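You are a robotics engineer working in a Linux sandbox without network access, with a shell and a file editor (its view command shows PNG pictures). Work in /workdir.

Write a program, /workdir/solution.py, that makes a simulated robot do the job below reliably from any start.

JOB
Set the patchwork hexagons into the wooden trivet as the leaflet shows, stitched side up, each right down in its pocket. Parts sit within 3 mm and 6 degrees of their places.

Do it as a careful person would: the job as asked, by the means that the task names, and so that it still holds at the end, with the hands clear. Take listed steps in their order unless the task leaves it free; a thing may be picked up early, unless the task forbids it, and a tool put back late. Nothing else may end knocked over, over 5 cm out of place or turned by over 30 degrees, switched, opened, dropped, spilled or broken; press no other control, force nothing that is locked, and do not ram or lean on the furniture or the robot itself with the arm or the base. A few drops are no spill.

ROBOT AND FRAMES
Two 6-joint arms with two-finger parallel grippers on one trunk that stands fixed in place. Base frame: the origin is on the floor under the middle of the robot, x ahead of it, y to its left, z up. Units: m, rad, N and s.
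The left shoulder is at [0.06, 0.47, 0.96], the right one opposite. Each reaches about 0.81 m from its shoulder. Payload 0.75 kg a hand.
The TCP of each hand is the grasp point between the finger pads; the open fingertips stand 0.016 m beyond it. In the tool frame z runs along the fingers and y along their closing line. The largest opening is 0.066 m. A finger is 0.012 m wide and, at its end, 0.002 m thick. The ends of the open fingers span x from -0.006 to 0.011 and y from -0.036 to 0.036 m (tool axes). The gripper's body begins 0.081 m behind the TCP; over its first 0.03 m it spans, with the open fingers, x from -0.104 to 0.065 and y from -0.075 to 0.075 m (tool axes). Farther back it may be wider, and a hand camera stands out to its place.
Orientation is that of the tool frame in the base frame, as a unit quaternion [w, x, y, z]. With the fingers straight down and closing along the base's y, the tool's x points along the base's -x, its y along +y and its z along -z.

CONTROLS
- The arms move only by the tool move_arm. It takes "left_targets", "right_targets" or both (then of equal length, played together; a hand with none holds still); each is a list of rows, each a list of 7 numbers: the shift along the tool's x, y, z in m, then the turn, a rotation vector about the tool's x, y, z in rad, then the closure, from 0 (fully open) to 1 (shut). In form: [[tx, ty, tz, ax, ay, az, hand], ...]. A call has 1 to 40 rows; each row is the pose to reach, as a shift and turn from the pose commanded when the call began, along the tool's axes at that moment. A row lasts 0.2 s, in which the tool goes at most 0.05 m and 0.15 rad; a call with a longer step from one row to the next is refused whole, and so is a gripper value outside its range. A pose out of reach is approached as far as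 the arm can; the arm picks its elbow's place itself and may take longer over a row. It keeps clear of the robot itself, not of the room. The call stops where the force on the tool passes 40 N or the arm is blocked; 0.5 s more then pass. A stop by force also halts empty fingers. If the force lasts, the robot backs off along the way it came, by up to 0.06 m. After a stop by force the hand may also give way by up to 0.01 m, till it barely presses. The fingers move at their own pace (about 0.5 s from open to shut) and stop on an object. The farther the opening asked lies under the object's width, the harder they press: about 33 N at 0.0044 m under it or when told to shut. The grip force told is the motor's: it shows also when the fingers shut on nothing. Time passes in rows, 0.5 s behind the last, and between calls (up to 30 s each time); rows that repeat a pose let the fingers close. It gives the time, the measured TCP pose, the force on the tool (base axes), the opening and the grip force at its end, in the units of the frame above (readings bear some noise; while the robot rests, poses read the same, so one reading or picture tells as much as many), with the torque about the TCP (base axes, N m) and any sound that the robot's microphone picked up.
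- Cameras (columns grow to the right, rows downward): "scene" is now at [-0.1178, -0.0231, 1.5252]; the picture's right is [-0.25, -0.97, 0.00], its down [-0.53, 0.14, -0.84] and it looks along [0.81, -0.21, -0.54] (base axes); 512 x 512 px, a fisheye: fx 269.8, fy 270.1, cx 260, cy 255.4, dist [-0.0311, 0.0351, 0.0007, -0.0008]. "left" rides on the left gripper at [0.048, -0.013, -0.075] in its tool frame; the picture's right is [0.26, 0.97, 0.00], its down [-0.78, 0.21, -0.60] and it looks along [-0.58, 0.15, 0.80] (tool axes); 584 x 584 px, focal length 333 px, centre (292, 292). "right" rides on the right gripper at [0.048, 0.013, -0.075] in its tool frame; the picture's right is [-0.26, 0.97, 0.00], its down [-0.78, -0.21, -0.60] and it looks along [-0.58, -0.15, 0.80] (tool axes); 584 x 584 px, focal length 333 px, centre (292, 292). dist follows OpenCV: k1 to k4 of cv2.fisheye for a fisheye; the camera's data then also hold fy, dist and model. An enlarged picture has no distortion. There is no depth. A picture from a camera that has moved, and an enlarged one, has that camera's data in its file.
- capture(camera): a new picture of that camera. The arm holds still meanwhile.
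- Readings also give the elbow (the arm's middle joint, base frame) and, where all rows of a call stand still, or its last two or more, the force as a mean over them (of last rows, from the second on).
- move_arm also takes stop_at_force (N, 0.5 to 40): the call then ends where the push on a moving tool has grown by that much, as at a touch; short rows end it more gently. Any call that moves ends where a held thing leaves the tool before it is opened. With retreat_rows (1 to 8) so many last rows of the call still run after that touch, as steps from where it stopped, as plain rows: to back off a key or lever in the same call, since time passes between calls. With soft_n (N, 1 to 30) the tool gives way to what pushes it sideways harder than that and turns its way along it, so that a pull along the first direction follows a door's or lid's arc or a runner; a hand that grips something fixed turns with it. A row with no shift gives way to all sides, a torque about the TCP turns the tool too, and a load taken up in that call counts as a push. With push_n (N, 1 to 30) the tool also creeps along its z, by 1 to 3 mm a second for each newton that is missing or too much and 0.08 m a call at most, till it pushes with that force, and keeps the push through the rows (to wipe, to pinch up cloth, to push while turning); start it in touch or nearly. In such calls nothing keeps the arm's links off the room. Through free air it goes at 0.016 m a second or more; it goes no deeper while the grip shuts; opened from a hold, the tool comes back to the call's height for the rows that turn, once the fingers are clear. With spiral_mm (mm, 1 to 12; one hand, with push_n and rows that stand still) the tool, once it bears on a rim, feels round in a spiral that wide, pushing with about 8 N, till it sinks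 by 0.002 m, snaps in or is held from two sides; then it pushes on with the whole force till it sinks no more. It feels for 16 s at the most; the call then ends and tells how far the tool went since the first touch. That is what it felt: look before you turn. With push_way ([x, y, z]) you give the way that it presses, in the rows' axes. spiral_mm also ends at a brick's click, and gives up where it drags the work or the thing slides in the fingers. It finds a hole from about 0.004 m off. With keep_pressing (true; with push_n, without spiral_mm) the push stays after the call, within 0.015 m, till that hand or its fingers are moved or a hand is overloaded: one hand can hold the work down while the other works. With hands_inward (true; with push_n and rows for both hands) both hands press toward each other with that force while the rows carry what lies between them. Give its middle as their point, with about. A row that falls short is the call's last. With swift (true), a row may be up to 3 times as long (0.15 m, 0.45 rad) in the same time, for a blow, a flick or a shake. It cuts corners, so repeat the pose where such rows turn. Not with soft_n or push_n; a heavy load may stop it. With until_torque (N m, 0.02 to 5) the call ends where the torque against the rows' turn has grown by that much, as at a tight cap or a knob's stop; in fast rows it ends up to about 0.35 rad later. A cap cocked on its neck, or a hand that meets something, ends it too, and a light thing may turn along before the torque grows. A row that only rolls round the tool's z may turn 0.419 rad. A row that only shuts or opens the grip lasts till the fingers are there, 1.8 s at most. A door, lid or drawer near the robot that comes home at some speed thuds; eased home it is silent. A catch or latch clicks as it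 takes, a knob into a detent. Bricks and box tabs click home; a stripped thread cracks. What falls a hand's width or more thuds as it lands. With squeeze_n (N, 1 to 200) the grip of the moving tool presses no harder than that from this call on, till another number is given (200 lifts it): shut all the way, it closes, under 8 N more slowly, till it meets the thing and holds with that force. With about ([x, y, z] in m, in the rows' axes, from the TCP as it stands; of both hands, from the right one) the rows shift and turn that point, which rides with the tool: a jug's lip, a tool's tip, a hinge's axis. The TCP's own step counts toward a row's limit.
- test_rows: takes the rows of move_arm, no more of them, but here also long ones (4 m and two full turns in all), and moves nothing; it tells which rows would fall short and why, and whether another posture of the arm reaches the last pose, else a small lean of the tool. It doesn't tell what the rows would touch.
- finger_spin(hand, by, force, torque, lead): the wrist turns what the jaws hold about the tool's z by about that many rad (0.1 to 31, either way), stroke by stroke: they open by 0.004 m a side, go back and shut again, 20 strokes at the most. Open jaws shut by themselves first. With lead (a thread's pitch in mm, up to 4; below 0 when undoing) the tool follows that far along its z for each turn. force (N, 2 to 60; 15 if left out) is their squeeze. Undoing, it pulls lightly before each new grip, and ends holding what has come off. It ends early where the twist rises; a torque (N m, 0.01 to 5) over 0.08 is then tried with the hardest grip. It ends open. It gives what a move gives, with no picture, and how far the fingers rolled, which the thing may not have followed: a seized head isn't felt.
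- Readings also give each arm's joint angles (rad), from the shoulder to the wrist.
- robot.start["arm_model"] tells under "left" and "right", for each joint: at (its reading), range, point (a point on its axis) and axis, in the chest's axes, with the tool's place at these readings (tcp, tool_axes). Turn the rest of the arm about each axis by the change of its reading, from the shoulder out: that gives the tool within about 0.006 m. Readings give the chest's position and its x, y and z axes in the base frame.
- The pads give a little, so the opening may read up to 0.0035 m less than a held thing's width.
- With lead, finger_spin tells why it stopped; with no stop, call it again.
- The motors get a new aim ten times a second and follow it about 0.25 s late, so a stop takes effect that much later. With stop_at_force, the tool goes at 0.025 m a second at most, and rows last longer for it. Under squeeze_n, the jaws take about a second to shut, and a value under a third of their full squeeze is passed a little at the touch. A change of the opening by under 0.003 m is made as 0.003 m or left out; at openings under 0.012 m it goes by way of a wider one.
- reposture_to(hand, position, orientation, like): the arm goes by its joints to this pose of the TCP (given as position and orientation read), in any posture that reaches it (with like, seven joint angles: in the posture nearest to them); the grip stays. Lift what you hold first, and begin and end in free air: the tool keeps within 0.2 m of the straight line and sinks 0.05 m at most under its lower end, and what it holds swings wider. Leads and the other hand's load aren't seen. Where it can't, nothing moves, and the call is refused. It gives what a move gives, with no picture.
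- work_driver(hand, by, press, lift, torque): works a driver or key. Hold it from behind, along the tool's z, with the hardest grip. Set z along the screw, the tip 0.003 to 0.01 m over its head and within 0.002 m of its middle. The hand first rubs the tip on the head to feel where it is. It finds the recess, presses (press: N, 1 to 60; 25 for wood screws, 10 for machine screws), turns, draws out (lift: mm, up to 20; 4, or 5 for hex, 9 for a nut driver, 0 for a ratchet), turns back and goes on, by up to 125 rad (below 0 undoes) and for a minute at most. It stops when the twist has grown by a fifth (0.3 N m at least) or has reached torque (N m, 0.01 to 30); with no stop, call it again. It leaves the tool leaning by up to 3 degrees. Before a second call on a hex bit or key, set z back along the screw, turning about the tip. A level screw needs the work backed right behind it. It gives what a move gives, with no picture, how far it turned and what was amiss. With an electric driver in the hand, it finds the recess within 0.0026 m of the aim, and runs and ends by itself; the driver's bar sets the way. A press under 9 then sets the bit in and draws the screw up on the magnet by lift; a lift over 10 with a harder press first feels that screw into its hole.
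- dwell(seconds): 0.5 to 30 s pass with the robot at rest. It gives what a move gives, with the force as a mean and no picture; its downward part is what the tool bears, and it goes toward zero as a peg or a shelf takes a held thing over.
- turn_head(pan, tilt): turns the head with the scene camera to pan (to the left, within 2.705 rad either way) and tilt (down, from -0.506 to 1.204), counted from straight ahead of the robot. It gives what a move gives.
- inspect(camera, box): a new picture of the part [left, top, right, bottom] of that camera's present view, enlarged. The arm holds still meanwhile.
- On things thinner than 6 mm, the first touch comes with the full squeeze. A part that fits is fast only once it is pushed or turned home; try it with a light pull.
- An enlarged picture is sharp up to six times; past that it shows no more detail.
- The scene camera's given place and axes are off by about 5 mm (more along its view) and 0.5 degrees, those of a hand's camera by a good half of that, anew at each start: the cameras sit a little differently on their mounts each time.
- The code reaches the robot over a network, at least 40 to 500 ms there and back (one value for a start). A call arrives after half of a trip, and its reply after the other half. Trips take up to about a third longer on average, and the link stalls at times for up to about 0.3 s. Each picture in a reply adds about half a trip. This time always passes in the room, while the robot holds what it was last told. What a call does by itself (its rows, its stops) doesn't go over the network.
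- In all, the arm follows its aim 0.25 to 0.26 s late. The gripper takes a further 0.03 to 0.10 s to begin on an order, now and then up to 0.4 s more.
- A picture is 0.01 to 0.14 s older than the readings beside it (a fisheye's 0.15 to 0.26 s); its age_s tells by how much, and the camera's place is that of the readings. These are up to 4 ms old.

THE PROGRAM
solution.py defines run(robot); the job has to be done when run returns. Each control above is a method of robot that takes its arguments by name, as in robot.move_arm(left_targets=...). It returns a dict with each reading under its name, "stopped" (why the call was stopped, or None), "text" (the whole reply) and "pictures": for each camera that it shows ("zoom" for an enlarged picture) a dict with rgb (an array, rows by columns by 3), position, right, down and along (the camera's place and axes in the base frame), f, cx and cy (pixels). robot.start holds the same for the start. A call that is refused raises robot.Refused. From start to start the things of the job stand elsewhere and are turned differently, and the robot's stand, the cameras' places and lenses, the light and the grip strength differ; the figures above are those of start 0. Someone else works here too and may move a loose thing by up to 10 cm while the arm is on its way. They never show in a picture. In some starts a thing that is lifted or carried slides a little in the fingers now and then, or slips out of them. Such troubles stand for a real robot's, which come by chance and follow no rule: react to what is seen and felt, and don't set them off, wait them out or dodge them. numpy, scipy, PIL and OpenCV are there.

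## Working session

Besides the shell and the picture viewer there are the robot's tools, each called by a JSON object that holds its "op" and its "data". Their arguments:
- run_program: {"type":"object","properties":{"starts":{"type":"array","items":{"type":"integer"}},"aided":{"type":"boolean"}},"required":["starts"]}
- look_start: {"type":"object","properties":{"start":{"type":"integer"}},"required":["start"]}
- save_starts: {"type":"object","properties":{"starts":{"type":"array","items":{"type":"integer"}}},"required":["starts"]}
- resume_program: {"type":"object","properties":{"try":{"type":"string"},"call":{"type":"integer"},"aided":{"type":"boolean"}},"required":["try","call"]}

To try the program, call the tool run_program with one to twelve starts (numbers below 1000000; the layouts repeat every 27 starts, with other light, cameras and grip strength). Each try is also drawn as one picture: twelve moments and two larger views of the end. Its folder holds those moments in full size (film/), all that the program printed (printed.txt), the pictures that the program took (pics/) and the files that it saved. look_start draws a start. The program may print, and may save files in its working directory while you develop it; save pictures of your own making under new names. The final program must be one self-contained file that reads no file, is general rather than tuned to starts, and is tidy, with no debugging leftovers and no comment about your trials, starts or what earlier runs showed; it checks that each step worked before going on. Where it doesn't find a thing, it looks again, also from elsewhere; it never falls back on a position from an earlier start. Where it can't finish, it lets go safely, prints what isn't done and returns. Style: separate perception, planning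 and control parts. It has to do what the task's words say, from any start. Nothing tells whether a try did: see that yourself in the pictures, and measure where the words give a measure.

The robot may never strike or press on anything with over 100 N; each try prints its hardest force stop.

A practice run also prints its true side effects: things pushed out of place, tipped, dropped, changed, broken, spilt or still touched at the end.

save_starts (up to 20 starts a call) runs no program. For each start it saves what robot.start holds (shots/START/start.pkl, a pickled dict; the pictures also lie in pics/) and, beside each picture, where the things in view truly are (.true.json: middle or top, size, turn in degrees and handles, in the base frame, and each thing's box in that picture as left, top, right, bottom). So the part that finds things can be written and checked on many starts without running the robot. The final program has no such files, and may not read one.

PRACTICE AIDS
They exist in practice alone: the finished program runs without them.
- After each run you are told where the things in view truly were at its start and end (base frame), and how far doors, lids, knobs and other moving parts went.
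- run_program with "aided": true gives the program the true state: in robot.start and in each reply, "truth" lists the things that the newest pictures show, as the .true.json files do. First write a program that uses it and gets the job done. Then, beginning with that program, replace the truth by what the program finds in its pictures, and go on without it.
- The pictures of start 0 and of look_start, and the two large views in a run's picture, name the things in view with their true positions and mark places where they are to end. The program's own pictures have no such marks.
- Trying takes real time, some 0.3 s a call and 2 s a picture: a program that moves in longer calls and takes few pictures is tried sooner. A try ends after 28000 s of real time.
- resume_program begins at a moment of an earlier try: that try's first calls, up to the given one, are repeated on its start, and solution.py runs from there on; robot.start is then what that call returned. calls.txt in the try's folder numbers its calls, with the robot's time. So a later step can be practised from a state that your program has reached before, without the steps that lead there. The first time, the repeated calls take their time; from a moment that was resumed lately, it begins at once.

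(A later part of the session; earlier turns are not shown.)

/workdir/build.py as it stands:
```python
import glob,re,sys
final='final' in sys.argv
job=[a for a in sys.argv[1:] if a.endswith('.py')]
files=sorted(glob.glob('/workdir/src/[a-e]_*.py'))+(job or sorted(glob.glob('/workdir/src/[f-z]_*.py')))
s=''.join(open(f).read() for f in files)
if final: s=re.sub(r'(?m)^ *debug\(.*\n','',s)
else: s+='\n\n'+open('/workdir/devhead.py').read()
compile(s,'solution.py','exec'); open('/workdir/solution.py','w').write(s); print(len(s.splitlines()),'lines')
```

View /workdir/stitch041.png

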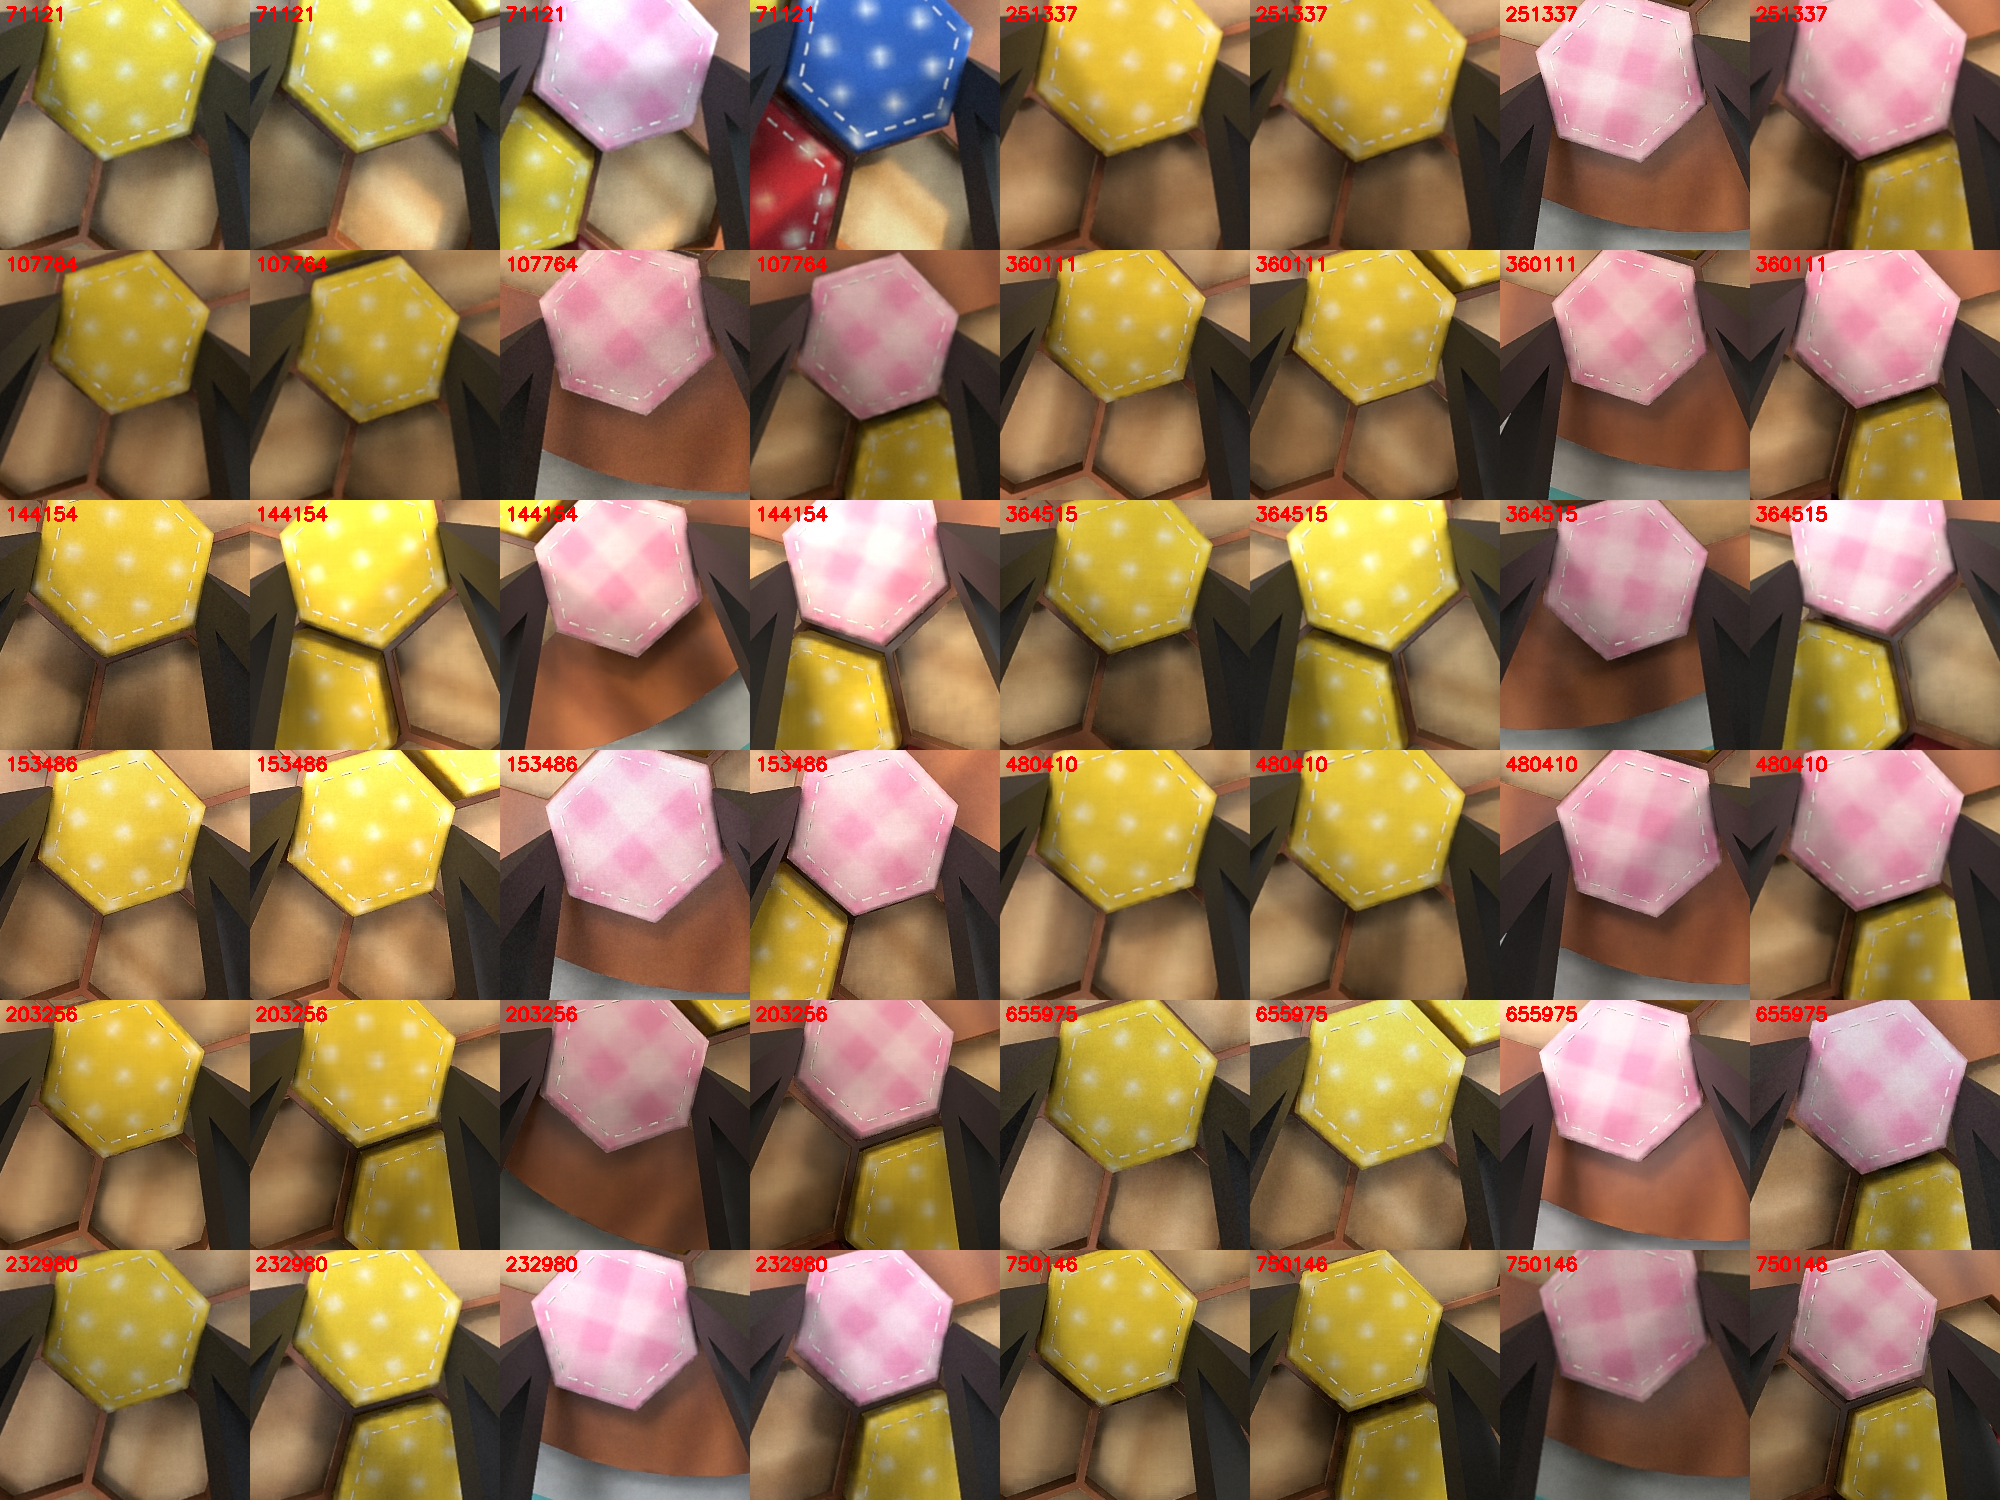

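View /workdir/extra.png

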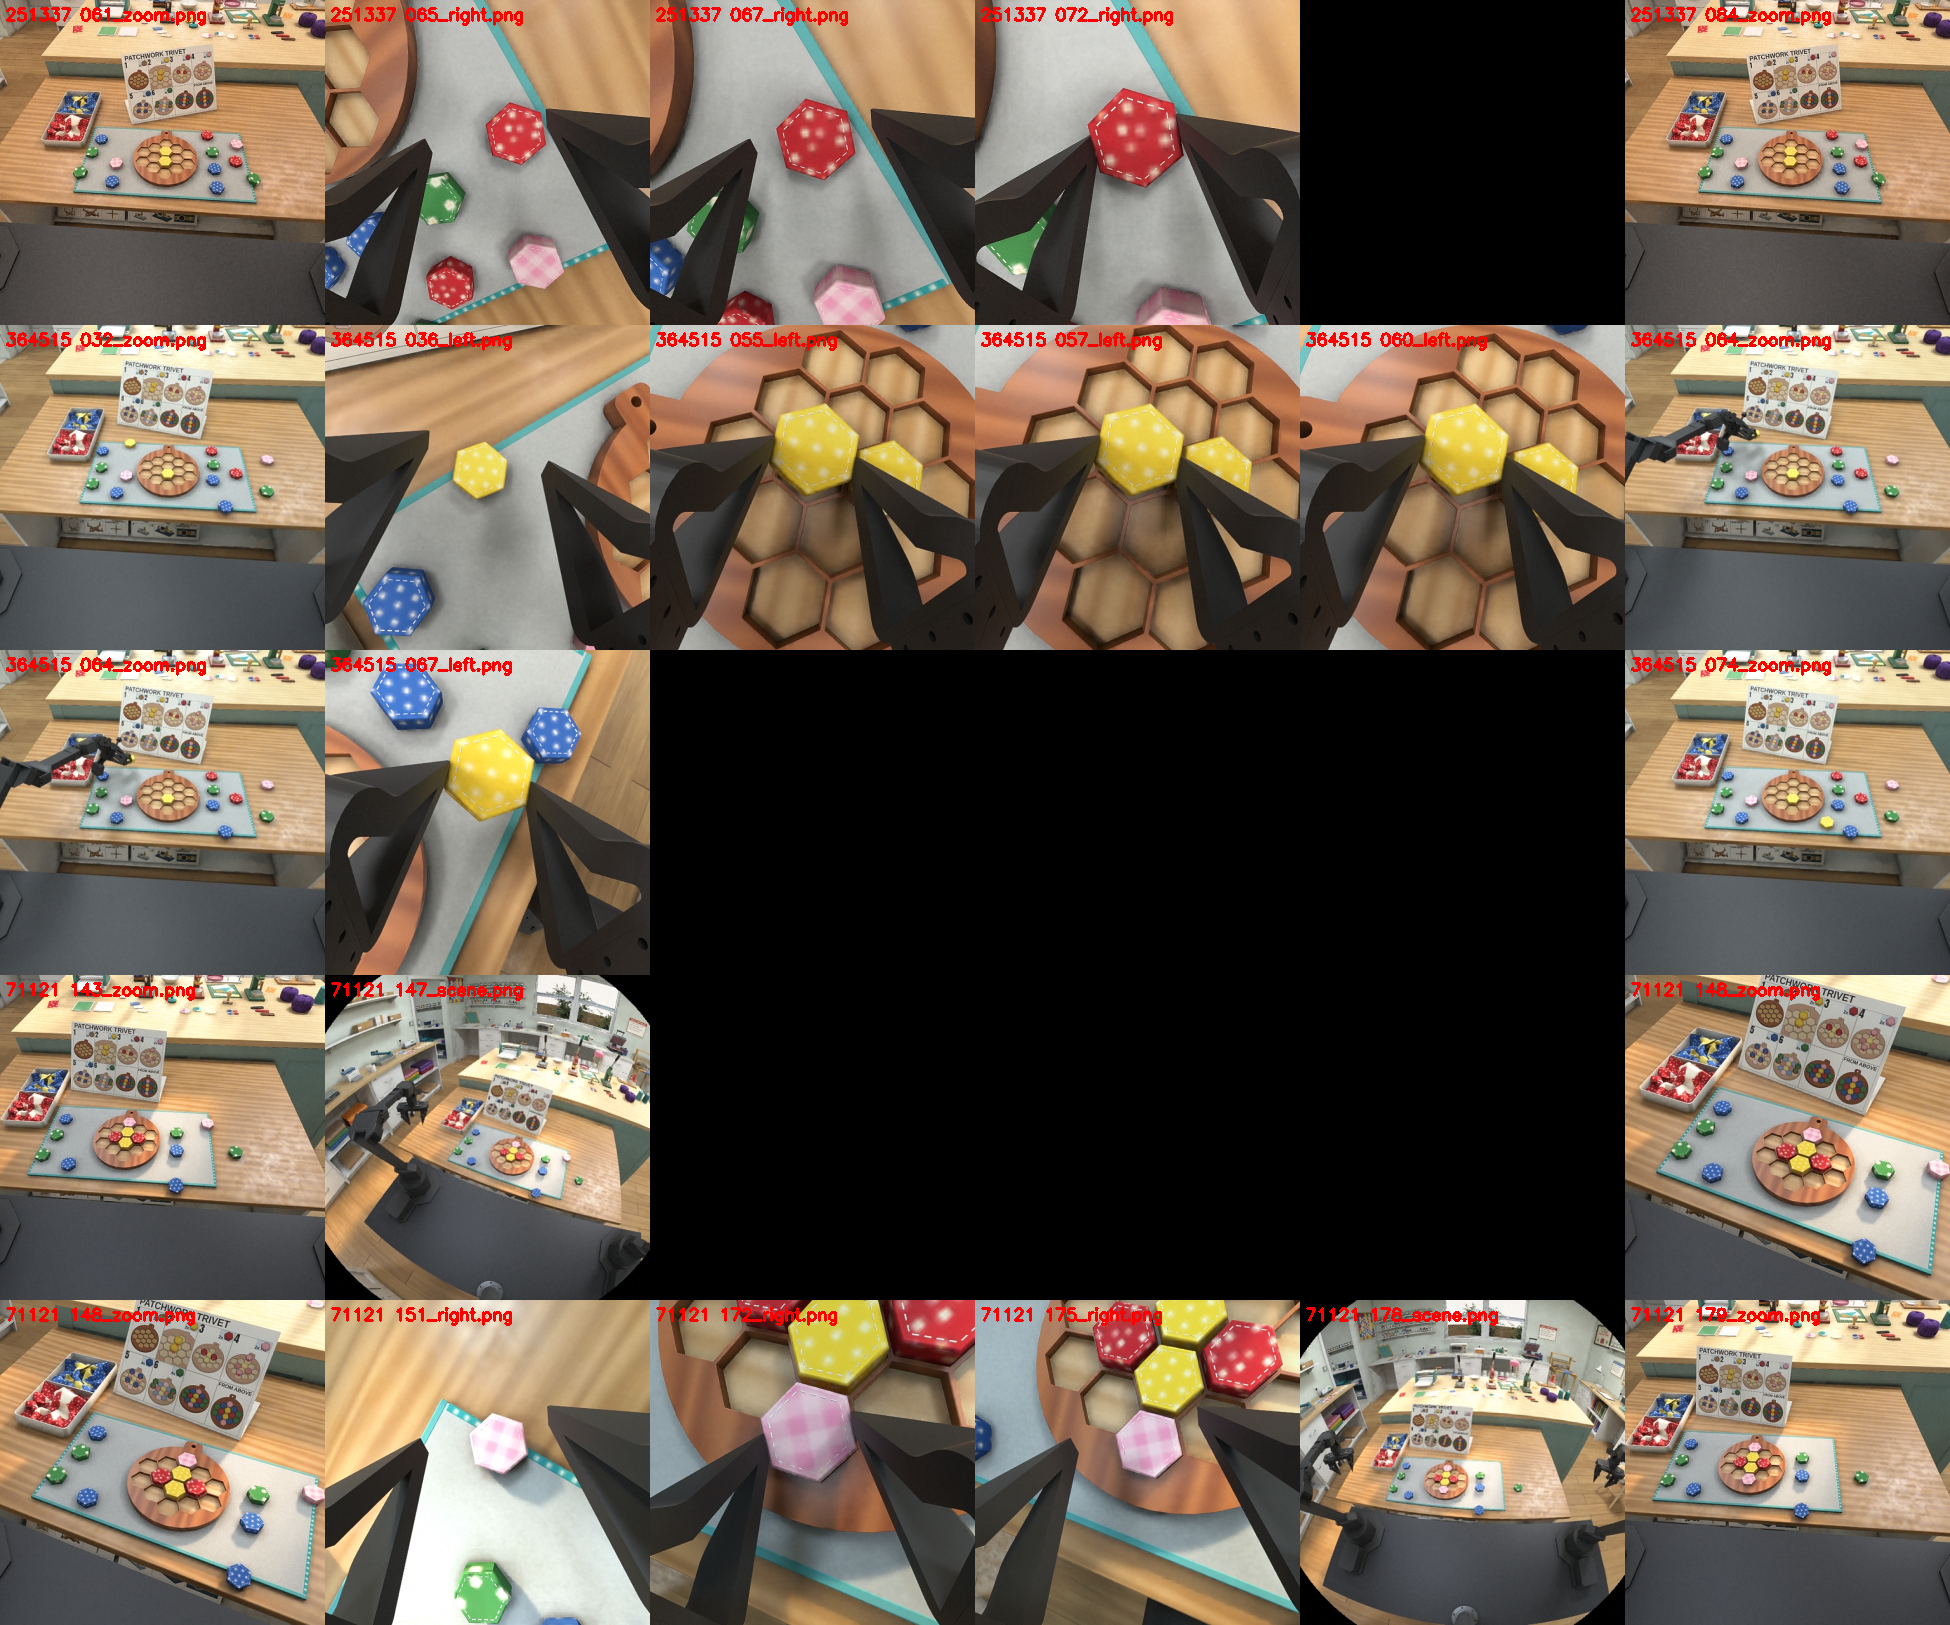

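```bash
cd /workdir; cat src/b_vision.py; sed -n 1,228p src/c_scene.py
```

```text
# ======================================================================================================
# Perception: pictures, and models fitted to their edges
# ======================================================================================================

def chroma(rgb):
    """log(red / green) and log(blue / green): the same in light and in shade."""
    logs = np.log(rgb + 4.0)
    return logs[..., 0] - logs[..., 1], logs[..., 2] - logs[..., 1]


LIKENESS = {
    "yellow": lambda a, b: ramp(-b - 1.6 * np.abs(a), 0.2, 0.45),
    "red": lambda a, b: ramp(a, 0.4, 0.7) * ramp(b + 0.15 * a, -0.12, 0.04),
    "pink": lambda a, b: ramp(b - 0.14 * a, -0.005, 0.03) * ramp(a + 0.4 * b, 0.035, 0.09) * ramp(a, 0.75, 0.55),
    "white": lambda a, b: ramp(a, -0.04, -0.01) * ramp(b, -0.06, -0.02) * ramp(a + b, 0.4, 0.25),
    "blue": lambda a, b: ramp(b, 0.12, 0.3) * ramp(-a, 0.03, 0.15),
    "green": lambda a, b: ramp(np.minimum(-a, -b), 0.1, 0.3),
    "wood": lambda a, b: ramp(a, 0.1, 0.25) * ramp(-b, 0.04, 0.14),
    "floor": lambda a, b: ramp(-b - a, -0.1, 0.06) * ramp(-b, 0.04, 0.12) * ramp(b + 1.6 * np.abs(a), -0.4, -0.25)
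                          * ramp(a, -0.06, 0.0),
    "board": lambda a, b: ramp(np.hypot(a, b), 0.12, 0.06),
}


class Picture:
    """A pinhole picture, white-balanced by the given gains, with its camera's pose."""

    def __init__(self, data, gains=(1, 1, 1)):
        axes = Rotation.from_matrix(np.c_[data["right"], data["down"], data["along"]]).as_matrix()
        self.pose = pose(data["position"], axes)
        self.f, self.centre = data["f"], np.array([data["cx"], data["cy"]]) - 0.5
        self.raw = np.asarray(data["rgb"], np.float32)
        self.balance(gains)

    def balance(self, gains):
        smooth = cv2.GaussianBlur(self.raw, (0, 0), 0.7)
        rgb, clipped = smooth * np.float32(gains), ramp(smooth, 245, 253)
        self.rgb = rgb + clipped * (rgb.max(-1, keepdims=True) - rgb)     # what is overexposed has no tint
        self.maps = {"glare": ramp(smooth.min(-1), 225, 245)}

    @property
    def eye(self):
        return self.pose[:3, 3]

    def project(self, points):
        local = (points - self.eye) @ self.pose[:3, :3]
        return self.centre + self.f * local[..., :2] / np.maximum(local[..., 2:], 1e-3)

    def nearer(self, point, rise):
        """The point that is seen at the same pixel but lies higher by rise."""
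        return point + (self.eye - point) * rise / (self.eye - point)[2]

    def contains(self, pixels, margin=3):
        return ((pixels > margin) & (pixels < np.array(self.raw.shape[1::-1]) - 1 - margin)).all(-1)

    def pixels_per_metre(self, point):
        return self.f / max((point - self.eye) @ self.pose[:3, 2], 0.02)

    def likeness(self, kind):
        """For each pixel, from 0 to 1, how much it looks like that material."""
        if kind not in self.maps:
            brightness = self.rgb.max(-1)
            if kind == "finger":
                self.maps[kind] = ramp(brightness, 125, 70) * ramp(brightness - self.rgb.min(-1), 40, 20)
            else:
                self.maps[kind] = LIKENESS[kind](*chroma(self.rgb)) * ramp(brightness, 25, 55)
        return self.maps[kind]

    @staticmethod
    def sample(image, pixels):
        return cv2.remap(image, pixels.astype(np.float32), None, cv2.INTER_LINEAR)


def peak(scores, values):
    """Per row, the index of the best score, refined by the parabola through the values there."""
    best, rows = scores[:, 1:-1].argmax(1) + 1, np.arange(len(scores))
    before, here, after = values[rows, best - 1], values[rows, best], values[rows, best + 1]
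    shift = 0.5 * (before - after) / np.minimum(before - 2 * here + after, -1e-6)
    return best + np.clip(shift, -1, 1), scores[rows, best]


def find_marks(picture, points, tangents, outward, kind, reach):
    """Search across a model's lines, up to reach pixels away, for the border of a material or for stitches.

    Returns for each point the line's normal in the picture, the pixel found and its clarity from 0 to 1.
    """
    pixels = picture.project(points)
    along = unit(picture.project(points + 1e-4 * tangents) - pixels)
    normals = along[:, ::-1] * [1, -1]
    normals *= np.where(((picture.project(points + 1e-4 * outward) - pixels) * normals).sum(1) < 0, -1, 1)[:, None]
    steps = np.arange(-2 * np.ceil(reach) - 6, 2 * np.ceil(reach) + 7) / 2
    line = pixels[:, None] + steps[:, None] * normals[:, None]
    lines = [line + side * along[:, None] for side in (-1.2, 0, 1.2)]
    colour = sum(picture.sample(picture.rgb, each) for each in lines) / 3
    light = colour.mean(-1)[:, 5:-5] + 40
    if kind == "stitch":
        white = colour.min(-1)
        values = white[:, 5:-5] - (white[:, :-10] + white[:, 10:]) / 2
        scores = (white[:, 5:-5] - np.maximum(white[:, :-10], white[:, 10:])) / light / 0.06
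    elif kind == "crease":
        values = colour[:, 4:-6, 0] - colour[:, 6:-4, 0]
        scores = np.sqrt(np.maximum(values, 0) / light / 0.08) * ramp(colour[:, :-10, 0] - colour[:, 10:, 0], 8, 35)
        scores *= np.maximum(*(picture.sample(picture.likeness(pale), line) for pale in ("pink", "white")))[:, :-10]
    elif kind in ("foot", "brink"):                   # of a pocket's wall, which is darker than the floor and the top
        shade = np.log(colour.mean(-1) + 20) * (1 if kind == "foot" else -1)
        values = shade[:, 4:-6] - shade[:, 6:-4]
        wood = picture.sample(picture.likeness("wood"), line)
        scores = np.sqrt(np.maximum(values, 0) / 0.12) * ramp(shade[:, :-10] - shade[:, 10:], 0.05, 0.3)
        scores *= np.minimum(wood[:, :-10], wood[:, 10:])
    else:
        values = np.linalg.norm(colour[:, 6:-4] - colour[:, 4:-6], axis=-1)
        share = sum(picture.sample(picture.likeness(kind), each) for each in lines) / 3
        border = share[:, :-10] - share[:, 10:]
        if kind == "pink":                            # its white checks end where the picture gets darker
            inside, outside = colour[:, :-10], colour[:, 10:]
            darker = ramp(inside.min(-1) - outside.min(-1), 10, 45) * (inside[..., 0] > outside[..., 0] + 6)
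            white = picture.sample(picture.likeness("white"), line)[:, :-10]
            border = np.maximum(border, white * darker * (1 - share[:, 10:]))
        scores = np.sqrt(values / light / 0.08) * border
    steps = steps[5:-5]
    crest = np.ones_like(values, bool)
    crest[:, 1:-1] = (values[:, 1:-1] >= values[:, :-2]) & (values[:, 1:-1] >= values[:, 2:])
    index, clarity = peak(np.maximum(scores, 0) * crest * np.exp(-0.5 * (steps / reach) ** 2), values)
    return normals, pixels + (steps[0] + index / 2)[:, None] * normals, ramp(clarity, 0.15, 0.8)


def behind_pieces(points, eye, pieces, margin=0.0005):
    """Which points are hidden from the eye by one of the hexagons at these poses."""
    hidden = np.zeros(len(points), bool)
    faces = np.vstack([FLATS, UP, -UP])
    limits = np.r_[np.full(6, PIECE_WIDTH / 2 + margin), margin, PIECE_HEIGHT]
    for piece in pieces:
        back = inverse(piece)
        start = carry(back, points) @ faces.T - limits
        slope = faces @ carry(back, eye) - limits - start
        crossing = -start / np.where(np.abs(slope) < 1e-9, 1e-9, slope)
        enter = np.where(slope < 0, crossing, 0).max(1)
        hidden |= enter < np.where(slope >= 0, crossing, 1).min(1)
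    return hidden


def placed(frame, lines):
    """Lines that are given in a frame's own axes, in the outer ones."""
    axes = frame[:3, :3].T
    return [(carry(frame, points), tangents @ axes, outward @ axes, kind) for points, tangents, outward, kind in lines]


def ring_line(radius, z, count):
    """Points, so many to a side, on a hexagon with this inner radius; their tangents; the outward directions."""
    outward = np.repeat(FLATS, count, axis=0)
    tangents = np.cross(UP, outward)
    along = np.tile(np.arange(count) + 0.5 - count / 2, 6)[:, None] * 2 * np.tan(SIXTH / 2) / count
    return (outward + tangents * along) * radius + UP * z, tangents, outward


def piece_lines(picture, piece, colour, corners=PIECE_CORNERS):
    """Points on a hexagon's outline and stitches: a list of (points, tangents, outward, kind)."""
    hull = corners[cv2.convexHull(picture.project(carry(piece, corners)).astype(np.float32), returnPoints=False)[:, 0]]
    points, tangents = [], []
    for start, end in zip(hull, np.roll(hull, -1, axis=0)):
        count = int(np.linalg.norm(end - start) / 0.003)
        points += [start + (end - start) * (k + 1) / (count + 1) for k in range(count)]
        tangents += [end - start] * count
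    lines = [(np.array(points), unit(np.array(tangents)), unit(points - corners.mean(0)), colour),
             (*ring_line(STITCH_RING, 0, 4), "stitch")]
    if colour == "pink":                              # its stitches hardly show, but its top is brighter than its sides
        crease = points, _, outward = ring_line((PIECE_WIDTH - PIECE_BEVEL) / 2, -PIECE_BEVEL / 2, 7)
        facing = (unit(carry(inverse(piece), picture.eye) - points) * outward).sum(1) > 0.1
        lines.append((*(part[facing] for part in crease), "crease"))
    return placed(piece, lines)


def trivet_lines(picture, trivet, filled):
    """Points on the empty pockets' near rims and far walls, and on the trivet's outline."""
    eye = carry(inverse(trivet), picture.eye)
    lines = []
    empty = [pocket for pocket in COLOUR_OF if pocket not in filled]
    if empty:
        outward = np.tile(np.repeat(FLATS, 4, axis=0), (len(empty), 1))
        tangents = np.cross(UP, outward)
        points = (np.repeat([pocket_middle(pocket) for pocket in empty], 24, axis=0) + outward * POCKET_WIDTH / 2
                  + tangents * np.tile([-0.008, -0.003, 0.003, 0.008], 6 * len(empty))[:, None])
        slant = ((points - eye) * outward).sum(1) / eye[2]
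        near, far = slant < 0.03, slant > 0.2         # between them, a wall is seen edge-on
        for kind, depth, clear in (("floor", 0, near), ("foot", POCKET_DEPTH, far), ("brink", 0, far)):
            lines.append((points[clear] - UP * depth, tangents[clear], outward[clear], kind))
    angles = np.radians(np.arange(15, 346, 2.0))
    outward = np.c_[np.cos(angles), np.sin(angles), 0 * angles]
    points = outward * TRIVET_RADIUS
    points[((eye - points) * outward).sum(1) > 0, 2] = BOARD_Z - TRIVET_Z
    lines.append((points, np.cross(UP, outward), outward, "wood"))
    return placed(trivet, lines)


def shown(picture, lines, hidden=None):
    """The lines without their points outside the picture or, by the function hidden, out of sight."""
    kept = []
    for points, tangents, outward, kind in lines:
        keep = picture.contains(picture.project(points))
        if hidden is not None:
            keep &= ~hidden(points)
        if keep.any():
            kept.append((points[keep], tangents[keep], outward[keep], kind))
    return kept


def merged(lines):
    """The same lines with one entry for each kind."""
    kinds = dict.fromkeys(line[3] for line in lines)
    return [(*map(np.vstack, zip(*(line[:3] for line in lines if line[3] == kind))), kind) for kind in kinds]


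class Fit:
    """A pose, and how well the picture confirms each visible point of the model there, by kind of line."""

    def __init__(self, frame, marks):
        self.pose, self.marks = frame, marks
        self.score = self.share(*marks, least=40)

    def share(self, *kinds, least=1):
        marks = [mark for kind in kinds for mark in self.marks.get(kind, [])]
        return sum(marks) / max(len(marks), least)


def fit_model(picture, lines_at, guess, spread, reach, prior=None):
    """Move a model from the guess till its lines lie on those of the picture.

    lines_at(pose) gives the visible lines, spread how far the pose may lie from the prior (three shifts and
    three turns, in the prior's axes), and reach how far away lines are sought at first (m).
    """
    prior = guess if prior is None else prior
    to_prior = np.kron(np.eye(2), prior[:3, :3].T) / np.array(spread)[:, None]
    stiffness = to_prior.T @ to_prior
    frame, scale = guess, picture.pixels_per_metre(guess[:3, 3])
    reach, reaches = max(reach * scale, 2.0), []
    while reach > 2.0:
        reaches.append(reach)
        reach *= 0.72
    for reach in reaches + [2.0, 2.0]:
        lines = [line for line in lines_at(frame) if line[3] != "stitch" or reach < max(0.003 * scale, 2.1)]
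        if not lines:
            return Fit(frame, {})
        points = np.vstack([line[0] for line in lines])
        normals, found, clarity = map(np.concatenate, zip(*(find_marks(picture, *line, reach) for line in lines)))
        own = carry(inverse(frame), points)
        for _ in range(3):
            points = carry(frame, own)
            misses = ((found - picture.project(points)) * normals).sum(1)
            local = (points - picture.eye) @ picture.pose[:3, :3]
            pull = np.c_[normals, -(normals * local[:, :2]).sum(1) / local[:, 2]] * picture.f / local[:, 2:]
            pull = pull @ picture.pose[:3, :3].T
            jacobian = np.c_[pull, np.cross(points - frame[:3, 3], pull)]
            noise = 0.3 * reach
            weights = clarity / (1 + (misses / noise) ** 2) / (1.5 * noise) ** 2
            force = jacobian.T @ (weights * misses) + stiffness @ difference(prior, frame)
            frame = nudged(frame, np.linalg.solve(jacobian.T @ (jacobian * weights[:, None]) + stiffness, force))
    marks = np.split(clarity * np.exp(-0.5 * (misses / 0.9) ** 2), np.cumsum([len(line[0]) for line in lines]))
    return Fit(frame, {line[3]: mark for line, mark in zip(lines, marks)})


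# ======================================================================================================
# Perception: finding the trivet, the hexagons and the fingers
# ======================================================================================================

CELL = 0.002                                          # of the maps that show a picture from above


def ground_grid(middle, half, height):
    """Points of a level square, as rows along x by columns along y."""
    steps = np.arange(-half, half + CELL / 2, CELL)
    x, y = np.meshgrid(middle[0] + steps, middle[1] + steps, indexing="ij")
    return np.stack([x, y, np.full_like(x, height)], -1)


def ring_mean(view, inner, outer):
    """For each cell of a map, the mean of the cells between these distances from it."""
    steps = np.arange(-round(outer / CELL), round(outer / CELL) + 1) * CELL
    radii = np.hypot(steps[:, None], steps)
    ring = np.float32((radii >= inner) & (radii <= outer))
    return cv2.filter2D(view, -1, ring / ring.sum(), borderType=cv2.BORDER_CONSTANT)


class ColourCast:
    """A camera's colour cast, taken from the grey parts board: the commonest pale thing on the table."""

    BINS = np.linspace(-0.4, 0.4, 161)

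    def __init__(self):
        self.counts = np.zeros((160, 160))

    def gains(self, picture):
        pixels = picture.project(ground_grid([0.5, 0.05], 0.3, BOARD_Z)[::2, ::2])
        rgb = picture.sample(cv2.GaussianBlur(picture.raw, (0, 0), 1.5), pixels)[picture.contains(pixels)]
        if len(rgb):
            rgb = rgb[(rgb.min(1) > 0.5 * np.percentile(rgb.mean(1), 90)) & (rgb.max(1) < 250)]
            self.counts += np.histogram2d(*chroma(rgb), (self.BINS, self.BINS))[0]
        middles = (self.BINS[1:] + self.BINS[:-1]) / 2
        greyness = np.exp(-(middles[:, None] ** 2 + middles ** 2) / 0.04)
        likely = (cv2.GaussianBlur(self.counts, (0, 0), 2.5) + 1e-9) * greyness
        red, blue = np.unravel_index(likely.argmax(), likely.shape)
        return np.exp(-np.array([middles[red], 0, middles[blue]]))


def best_fit(picture, lines_at, guesses, spread, reach, enough=np.inf):
    """The best of the fits from these guesses; the first one that scores enough ends the search."""
    best = None
    for guess in guesses:
        fit = fit_model(picture, lines_at, guess, spread, reach)
        if best is None or fit.score > best.score:
            best = fit
        if best.score >= enough:
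            break
    return best


def trivet_model(picture, filled, hidden=None):
    """The visible lines of the trivet and of the hexagons in it, as a function of its pose."""
    def lines_at(trivet):
        seats = [seat(trivet, pocket) for pocket in filled]
        lines = shown(picture, trivet_lines(picture, trivet, filled),
                      lambda points: behind_pieces(points, picture.eye, seats))
        for pocket, piece in zip(filled, seats):
            others = [other for other in seats if 0.01 < distance(other, piece) < 0.06]
            lines += shown(picture, piece_lines(picture, piece, COLOUR_OF[pocket], SEATED_CORNERS),
                           lambda points: behind_pieces(points, picture.eye, others, -0.0005))
        return shown(picture, merged(lines), hidden)
    return lines_at


def piece_model(picture, colour, hidden=None, corners=PIECE_CORNERS):
    return lambda piece: shown(picture, piece_lines(picture, piece, colour, corners), hidden)


def fit_seated(picture, trivet, pocket, filled, hidden=None, free=False):
    """Fit a pocket's hexagon as if it were right down in it; if it isn't, the fit comes out shifted or poor.

    A free fit goes on from there and may rise and tilt.
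    """
    others = [seat(trivet, other) for other in filled if other != pocket]

    def covered(points):
        return behind_pieces(points, picture.eye, others, -0.0005) | (hidden is not None and hidden(points))
    model = piece_model(picture, COLOUR_OF[pocket], covered, SEATED_CORNERS)
    fit = fit_model(picture, model, seat(trivet, pocket), [0.01, 0.01, 1e-4, 1e-3, 1e-3, 0.15], 0.004)
    if free:
        guesses = [fit.pose] + [shifted(fit.pose, 0, 0, 0.0035) @ pose(rotation=turn(tilt)) for tilt in FLATS * 0.18]
        fit = best_fit(picture, model, guesses, [0.01] * 3 + [0.15] * 3, 0.002)
    return fit


def find_trivet(picture, filled, last=None):
    """Find the trivet anywhere on the table: a round gap in the grey board, then the turn of its pockets."""
    grid = ground_grid([0.5, 0.0], 0.5, TRIVET_Z - 0.008)
    board = picture.sample(picture.likeness("board"), picture.project(grid))
    score = ring_mean(board, TRIVET_RADIUS + 0.008, TRIVET_RADIUS + 0.03)
    score -= 2 * ring_mean(board, 0, TRIVET_RADIUS - 0.005)
    x, y, _ = grid[np.unravel_index(score.argmax(), score.shape)]
    inlay = sum(picture.likeness(kind) for kind in ["floor"] + COLOURS)
    pockets = np.array([pocket_middle(pocket) + FLATS * 0.012 for pocket in COLOUR_OF])
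    guesses = [level_pose(x, y, TRIVET_Z, yaw) for yaw in np.radians(np.arange(-90, 90, 6))]
    guesses.sort(key=lambda guess: -np.minimum(picture.sample(inlay, picture.project(carry(guess, pockets))), 1).mean())
    guesses = guesses[:3] if last is None else [level_pose(x, y, TRIVET_Z, yaw_of(last))] + guesses[:3]
    spread = [0.02, 0.02, 1e-4, 1e-3, 1e-3, 0.2]
    return best_fit(picture, trivet_model(picture, filled), guesses, spread, 0.008, enough=0.4)


def colour_spots(picture, colour, middle, half, seats):
    """Places within a level square where a patch of a hexagon's size has this colour.

    What seated hexagons of the same colour account for only counts where some of the patch sticks out.
    """
    grid = ground_grid(middle, half, middle[2] - PIECE_HEIGHT / 2)
    pixels = picture.project(grid)
    view = picture.sample(picture.likeness(colour), pixels)
    if colour == "pink":                              # in bright light only its darkest checks keep their colour
        near = cv2.dilate(cv2.blur(view, (2, 2)), np.ones((9, 9), np.uint8))
        view = np.maximum(view, near * picture.sample(picture.likeness("glare"), pixels))
    alike = [piece for pocket, piece in seats.items() if COLOUR_OF[pocket] == colour]
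    seated = view > 0.05
    seated[seated] = behind_pieces(grid[seated], picture.eye, alike, 0.002)
    score = ring_mean(view * ~seated, 0, 0.024)
    score += 0.5 * ring_mean(view * seated, 0, 0.024) * ramp(score, 0.08, 0.16)
    score = cv2.GaussianBlur(score - 0.8 * ring_mean(view * ~seated, 0.038, 0.044), (0, 0), 2)
    peaks = (score > 0.22) & (score >= cv2.dilate(score, np.ones((17, 17), np.uint8)))
    return [grid[row, column] + UP * PIECE_HEIGHT / 2 for row, column in np.argwhere(peaks)]


def fit_level_piece(picture, colour, place, spread, hidden=None):
    guesses = [level_pose(*place, yaw) for yaw in np.radians([0, 20, 40])]
    return best_fit(picture, piece_model(picture, colour, hidden), guesses, spread, 0.005)


def fit_piece(picture, colour, guess, reach, hidden=None, level=False):
    """Fit a hexagon seen from close by. Unless it is known to lie level, try other tilts where the fit is poor."""
    tilts = [np.zeros(3)] + ([] if level else list(FLATS * 0.25))
    guesses = [guess @ pose(rotation=turn(tilt)) for tilt in tilts]
    spread = [0.02] * 3 + [0.04 if level else 0.2] * 2 + [0.2]
    return best_fit(picture, piece_model(picture, colour, hidden), guesses, spread, reach, enough=0.65)


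def seek_piece(picture, colour, guess, hidden, seats, level):
    """Fit the loose hexagon of this colour that lies nearest to the guess, whatever its turn; None if there is none."""
    def covered(points):
        return hidden(points) | behind_pieces(points, picture.eye, seats.values(), -0.0005)

    def remoteness(place):
        return np.linalg.norm(place - guess[:3, 3])
    places = [place for place in colour_spots(picture, colour, guess[:3, 3], 0.08, seats) if remoteness(place) < 0.04]
    places, best = sorted(places, key=remoteness)[:1] + [guess[:3, 3]], None
    for place, yaw in itertools.product(places, (0, SIXTH / 3, -SIXTH / 3)):
        fit = fit_piece(picture, colour, pose(place, turn(UP * yaw) @ guess[:3, :3]), 0.008, covered, level)
        loose = all(np.linalg.norm((fit.pose - piece)[:3, 3]) > 0.01 for piece in seats.values())
        if loose and fit.score > (best.score if best else 0.25):
            best = fit
            if best.score > 0.6:
                break
    return best


def seek_standing_piece(picture, colour, near, hidden, seats):
    """The middle and the axis of a hexagon of this colour that stands on its edge near this pose; None if none does."""
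    standing = pose(rotation=turn([0, np.pi / 2, 0])) @ pose(UP * PIECE_HEIGHT / 2)
    for place in colour_spots(picture, colour, near[:3, 3] + UP * (PIECE_WIDTH - PIECE_HEIGHT) / 2, 0.05, seats):
        guesses = [level_pose(*place - UP * PIECE_HEIGHT / 2, yaw) @ standing for yaw in np.arange(12) * SIXTH / 2]
        fit = best_fit(picture, piece_model(picture, colour, hidden), guesses, [0.01] * 3 + [0.3, 0.02, 0.02], 0.008)
        debug("stand", ol=fit.share(colour), at=fit.pose[:3, 3], _d=(picture.pose, fit.pose, colour))
        if fit.share(colour) > 0.5:
            return carry(fit.pose, -UP * PIECE_HEIGHT / 2), fit.pose[:3, 2]
    return None


def is_upturned(picture, fit, colour):
    """Whether a hexagon between the fingers shows its outline but no stitches. On pink they fade in bright light."""
    ring = picture.project(carry(fit.pose, ring_line(STITCH_RING, 0, 4)[0]))
    washed_out = np.percentile(picture.sample(picture.raw, ring[None]).min(-1), 10) > 215
    return fit.share("stitch") < (0.04 if colour == "pink" else 0.15) and fit.share(colour) > 0.25 and not washed_out


def seek_trivet(picture, filled, guess, hidden):
    """Fit the trivet as a hand sees it; None unless its outline and its pockets agree with the picture."""
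    model, spread = trivet_model(picture, filled, hidden), [0.02] * 3 + [0.1] * 3
    fit = fit_model(picture, model, guess, spread, 0.004)
    if fit.score < 0.5:
        guesses = [shifted(guess, x, y, 0) for x, y in ((0, 0), (0.018, 0), (-0.018, 0), (0, 0.018), (0, -0.018))]
        fit = max(fit, best_fit(picture, model, guesses, spread, 0.01, enough=0.5), key=lambda fit: fit.score)
    debug("tfit", sc=fit.score, **{kind[:2] if kind != "floor" else "fl": f"{fit.share(kind):.2f}/{len(marks)}" for kind, marks in fit.marks.items()})
    return fit if fit.score > 0.28 and (fit.share("wood") > 0.15 or len(fit.marks.get("wood", [])) < 12) else None


class HandCamera:
    """The camera on a gripper. Its place on its mount is measured from the fingers in its pictures."""

    def __init__(self, data, tool):
        told = inverse(tool) @ Picture(data).pose
        self.given = self.mount = pose(CAMERA_PLACE * [1, np.sign(told[1, 3]), 1], told[:3, :3])
        self.cast, self.quality, self.offsets = ColourCast(), 0.0, []

    def picture(self, data, reading, opening):
        """The picture, placed by the arm's readings; a function that tells which points the fingers hide; the tool.

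        The camera's told place is steadier than the tool's reading, but lies off it by a constant shift.
        """
        picture = Picture(data)
        tool = picture.pose @ inverse(self.given)
        self.offsets.append(reading[:3, 3] - tool[:3, 3])
        tool[:3, 3] += np.mean(self.offsets, axis=0)
        picture.balance(self.cast.gains(picture))
        if self.quality < 0.8 and opening > 0.055:
            self.calibrate(picture, opening)
        picture.pose = tool @ self.mount
        mask = np.zeros(picture.raw.shape[:2], np.uint8)
        outline = np.array([FINGER_HEEL, FINGER_TOE, FINGER_NAIL, FINGER_NAIL + 0.075 * FINGER_BACK,
                            FINGER_HEEL + 0.09 * FINGER_BELLY])
        for mirror in ([1, 1, 1], [1, -1, 1]):
            pixels = picture.project(carry(tool, (outline + [0, opening / 2, 0]) * mirror))
            cv2.fillPoly(mask, [np.int32(pixels.round())], 1)
        mask = cv2.dilate(mask, np.ones((9, 9), np.uint8))

        def hidden(points):
            columns, rows = np.clip(picture.project(points).round().astype(int), 0, len(mask) - 1).T
            return mask[rows, columns] > 0
        return picture, hidden, tool

    def calibrate(self, picture, opening):
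        lengths, shares = np.linspace(0.004, 0.04, 10)[:, None], np.linspace(0.2, 0.8, 5)[:, None]
        points = np.vstack([FINGER_NAIL + lengths * FINGER_BACK, FINGER_HEEL + lengths * FINGER_BELLY,
```

```bash
cd /workdir; cat dev.py devhead.py mkres.py lg.sh
```

```text
import glob, json, pickle, sys, time
def debug(*a,**k): pass
for _f in sorted(glob.glob('/workdir/src/[a-y]_*.py')): exec(compile(open(_f).read(),_f,'exec'))
np.set_printoptions(suppress=True,linewidth=200,precision=4)
def load(run,name):
    c=json.load(open(f'/workdir/runs/{run}/pics/{name}.json')); c={k:np.array(v) if isinstance(v,list) else v for k,v in c.items()}
    c['rgb']=cv2.imread(f'/workdir/runs/{run}/pics/{name}.png')[:,:,::-1].copy(); return c
def start(i): return pickle.load(open(f'/workdir/shots/{i}/start.pkl','rb'))
def truth(i):
    th={}
    for c in ['scene','left','right']:
        for t in json.load(open(f'/workdir/shots/{i}/pics/000_{c}.true.json'))['things']: th[(t['name'],tuple(t['centre']))]=t
    return list(th.values())
def draw(pic,lines,k=1,im=None,col=(0,255,0)):
    if im is None: im=cv2.resize(pic.raw[:,:,::-1].astype(np.uint8),None,fx=k,fy=k,interpolation=cv2.INTER_CUBIC)
    for l in lines:
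        for u in pic.project(l[0]): cv2.circle(im,tuple((((u+0.5)*k-0.5)*16).round().astype(int)),14,col if l[3]!='stitch' else (255,0,255),-1,cv2.LINE_AA,4)
    return im
def tool_of(rep,side):
    q=rep[side+'_orientation']; return pose(rep[side+'_position'],Rotation.from_quat(np.roll(q,-1)).as_matrix())
def show6(d): return f"[{d[0]*1e3:5.1f} {d[1]*1e3:5.1f} {d[2]*1e3:5.1f} |{np.degrees(d[3]):5.1f} {np.degrees(d[4]):5.1f} {np.degrees(d[5]):5.1f}]"
class Run:
    def __init__(s,name):
        s.name=name; s.D=pickle.load(open(f'/workdir/runs/{name}/debug.pkl','rb'))
        s.files=[f.split('/')[-1][:-4] for f in sorted(glob.glob(f'/workdir/runs/{name}/pics/*.png'),key=lambda f:int(f.split('/')[-1].split('_')[0])) if not f.split('/')[-1].startswith('000')]
        s.casts={}
    def pic(s,n,frame=None):
        p=Picture(load(s.name,s.files[n-1]))
        if frame is not None: p.pose=frame
        cam=s.files[n-1].split('_')[1]
        if cam not in s.casts:
            s.casts[cam]=ColourCast()
            for f in [f for f in s.files if f.endswith(cam)][:3]: s.casts[cam].gains(Picture(load(s.name,f)))
        p.balance(s.casts[cam].gains(p)); return p
    def find(s,*tags): return [(n,t,d) for n,t,d in s.D if t in tags]
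def sheet(ims,cols,size,path='/workdir/my/a.png'):
    ims=[cv2.resize(i,(size,size),interpolation=cv2.INTER_AREA) for i in ims]
    while len(ims)%cols: ims.append(ims[0]*0)
    cv2.imwrite(path,np.vstack([np.hstack(ims[k:k+cols]) for k in range(0,len(ims),cols)]))
import pickle, time
np.set_printoptions(suppress=True, linewidth=200, precision=3)
DEBUG, SHOTS, T0, COST = [], [0], time.time(), {}
def show6(d): return f"[{d[0]*1e3:5.1f} {d[1]*1e3:5.1f} {d[2]*1e3:5.1f} |{np.degrees(d[3]):5.1f} {np.degrees(d[4]):5.1f} {np.degrees(d[5]):5.1f}]"
def debug(tag, **items):
    DEBUG.append((SHOTS[0], tag, items))
    if tag[:3] != "pre": print(f"#{SHOTS[0]} {tag}", *(f"{k}={round(float(v), 4) if isinstance(v, float) else v}" for k, v in items.items() if k[0] != "_"))
class Spy:
    def __init__(self, robot): self._r, self.start, self.Refused, self.calls, self.truth = robot, robot.start, robot.Refused, 0, robot.start.get("truth")
    def __getattr__(self, name):
        def call(**kw):
            t0 = time.time(); reply = getattr(self._r, name)(**kw); self.calls += 1; COST.setdefault(name, []).append(time.time() - t0)
            SHOTS[0] += len(reply.get("pictures") or {})
            for k in reply:
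                if "sound" in k or "left the" in k: debug("SOUND", what=f"{k} {reply[k]}", call=self.calls)
            DEBUG.append((SHOTS[0], "call", dict(name=name, kw=kw, n=self.calls, reply={k: v for k, v in reply.items() if k != "pictures"})))
            return reply
        return call
_run = run
def run(robot):
    try:
        _run(Spy(robot))
    finally:
        pickle.dump(DEBUG, open("debug.pkl", "wb"))
        print({k: (len(v), round(sum(v))) for k, v in COST.items()})
        print("real", round(time.time() - T0), "cpu", round(time.process_time()), "pictures", SHOTS[0])
    print("\n" * 3000)
# python mkres.py "filled list" [extra code file] : dev build for resume_program
import sys,subprocess,pickle
subprocess.run(['python','build.py'])
S=pickle.load(open('shots/0/start.pkl','rb'))
s=open('solution.py').read()
s+=f'''
_J=Job.__init__
def _init(self, robot):
    print(sorted(robot.start))
    st=dict(robot.start); st.setdefault("arm_model", {S["arm_model"]!r})
    st["pictures"]={{s:robot.capture(camera=s)["pictures"][s] for s in ("left","right")}}
    robot.start=st
    _J(self, robot); self.filled={sys.argv[1]}
Job.__init__=_init
'''
for f in sys.argv[2:]: s+=open(f).read()
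open('solution.py','w').write(s)
#!/bin/bash
# lg.sh RUN from to [exclude-pattern]
grep -v '^$' /workdir/runs/$1/printed.txt | awk -v a=$2 -v b=$3 '/^#/{n=substr($1,2)+0; if(n>=a&&n<=b) print}' | grep -v "${4:-tfit\|mount\| open }" | sed 's/  */ /g; s/side=//; s/miss=//; s/ stop=None//' | cut -c1-${W:-150}
```

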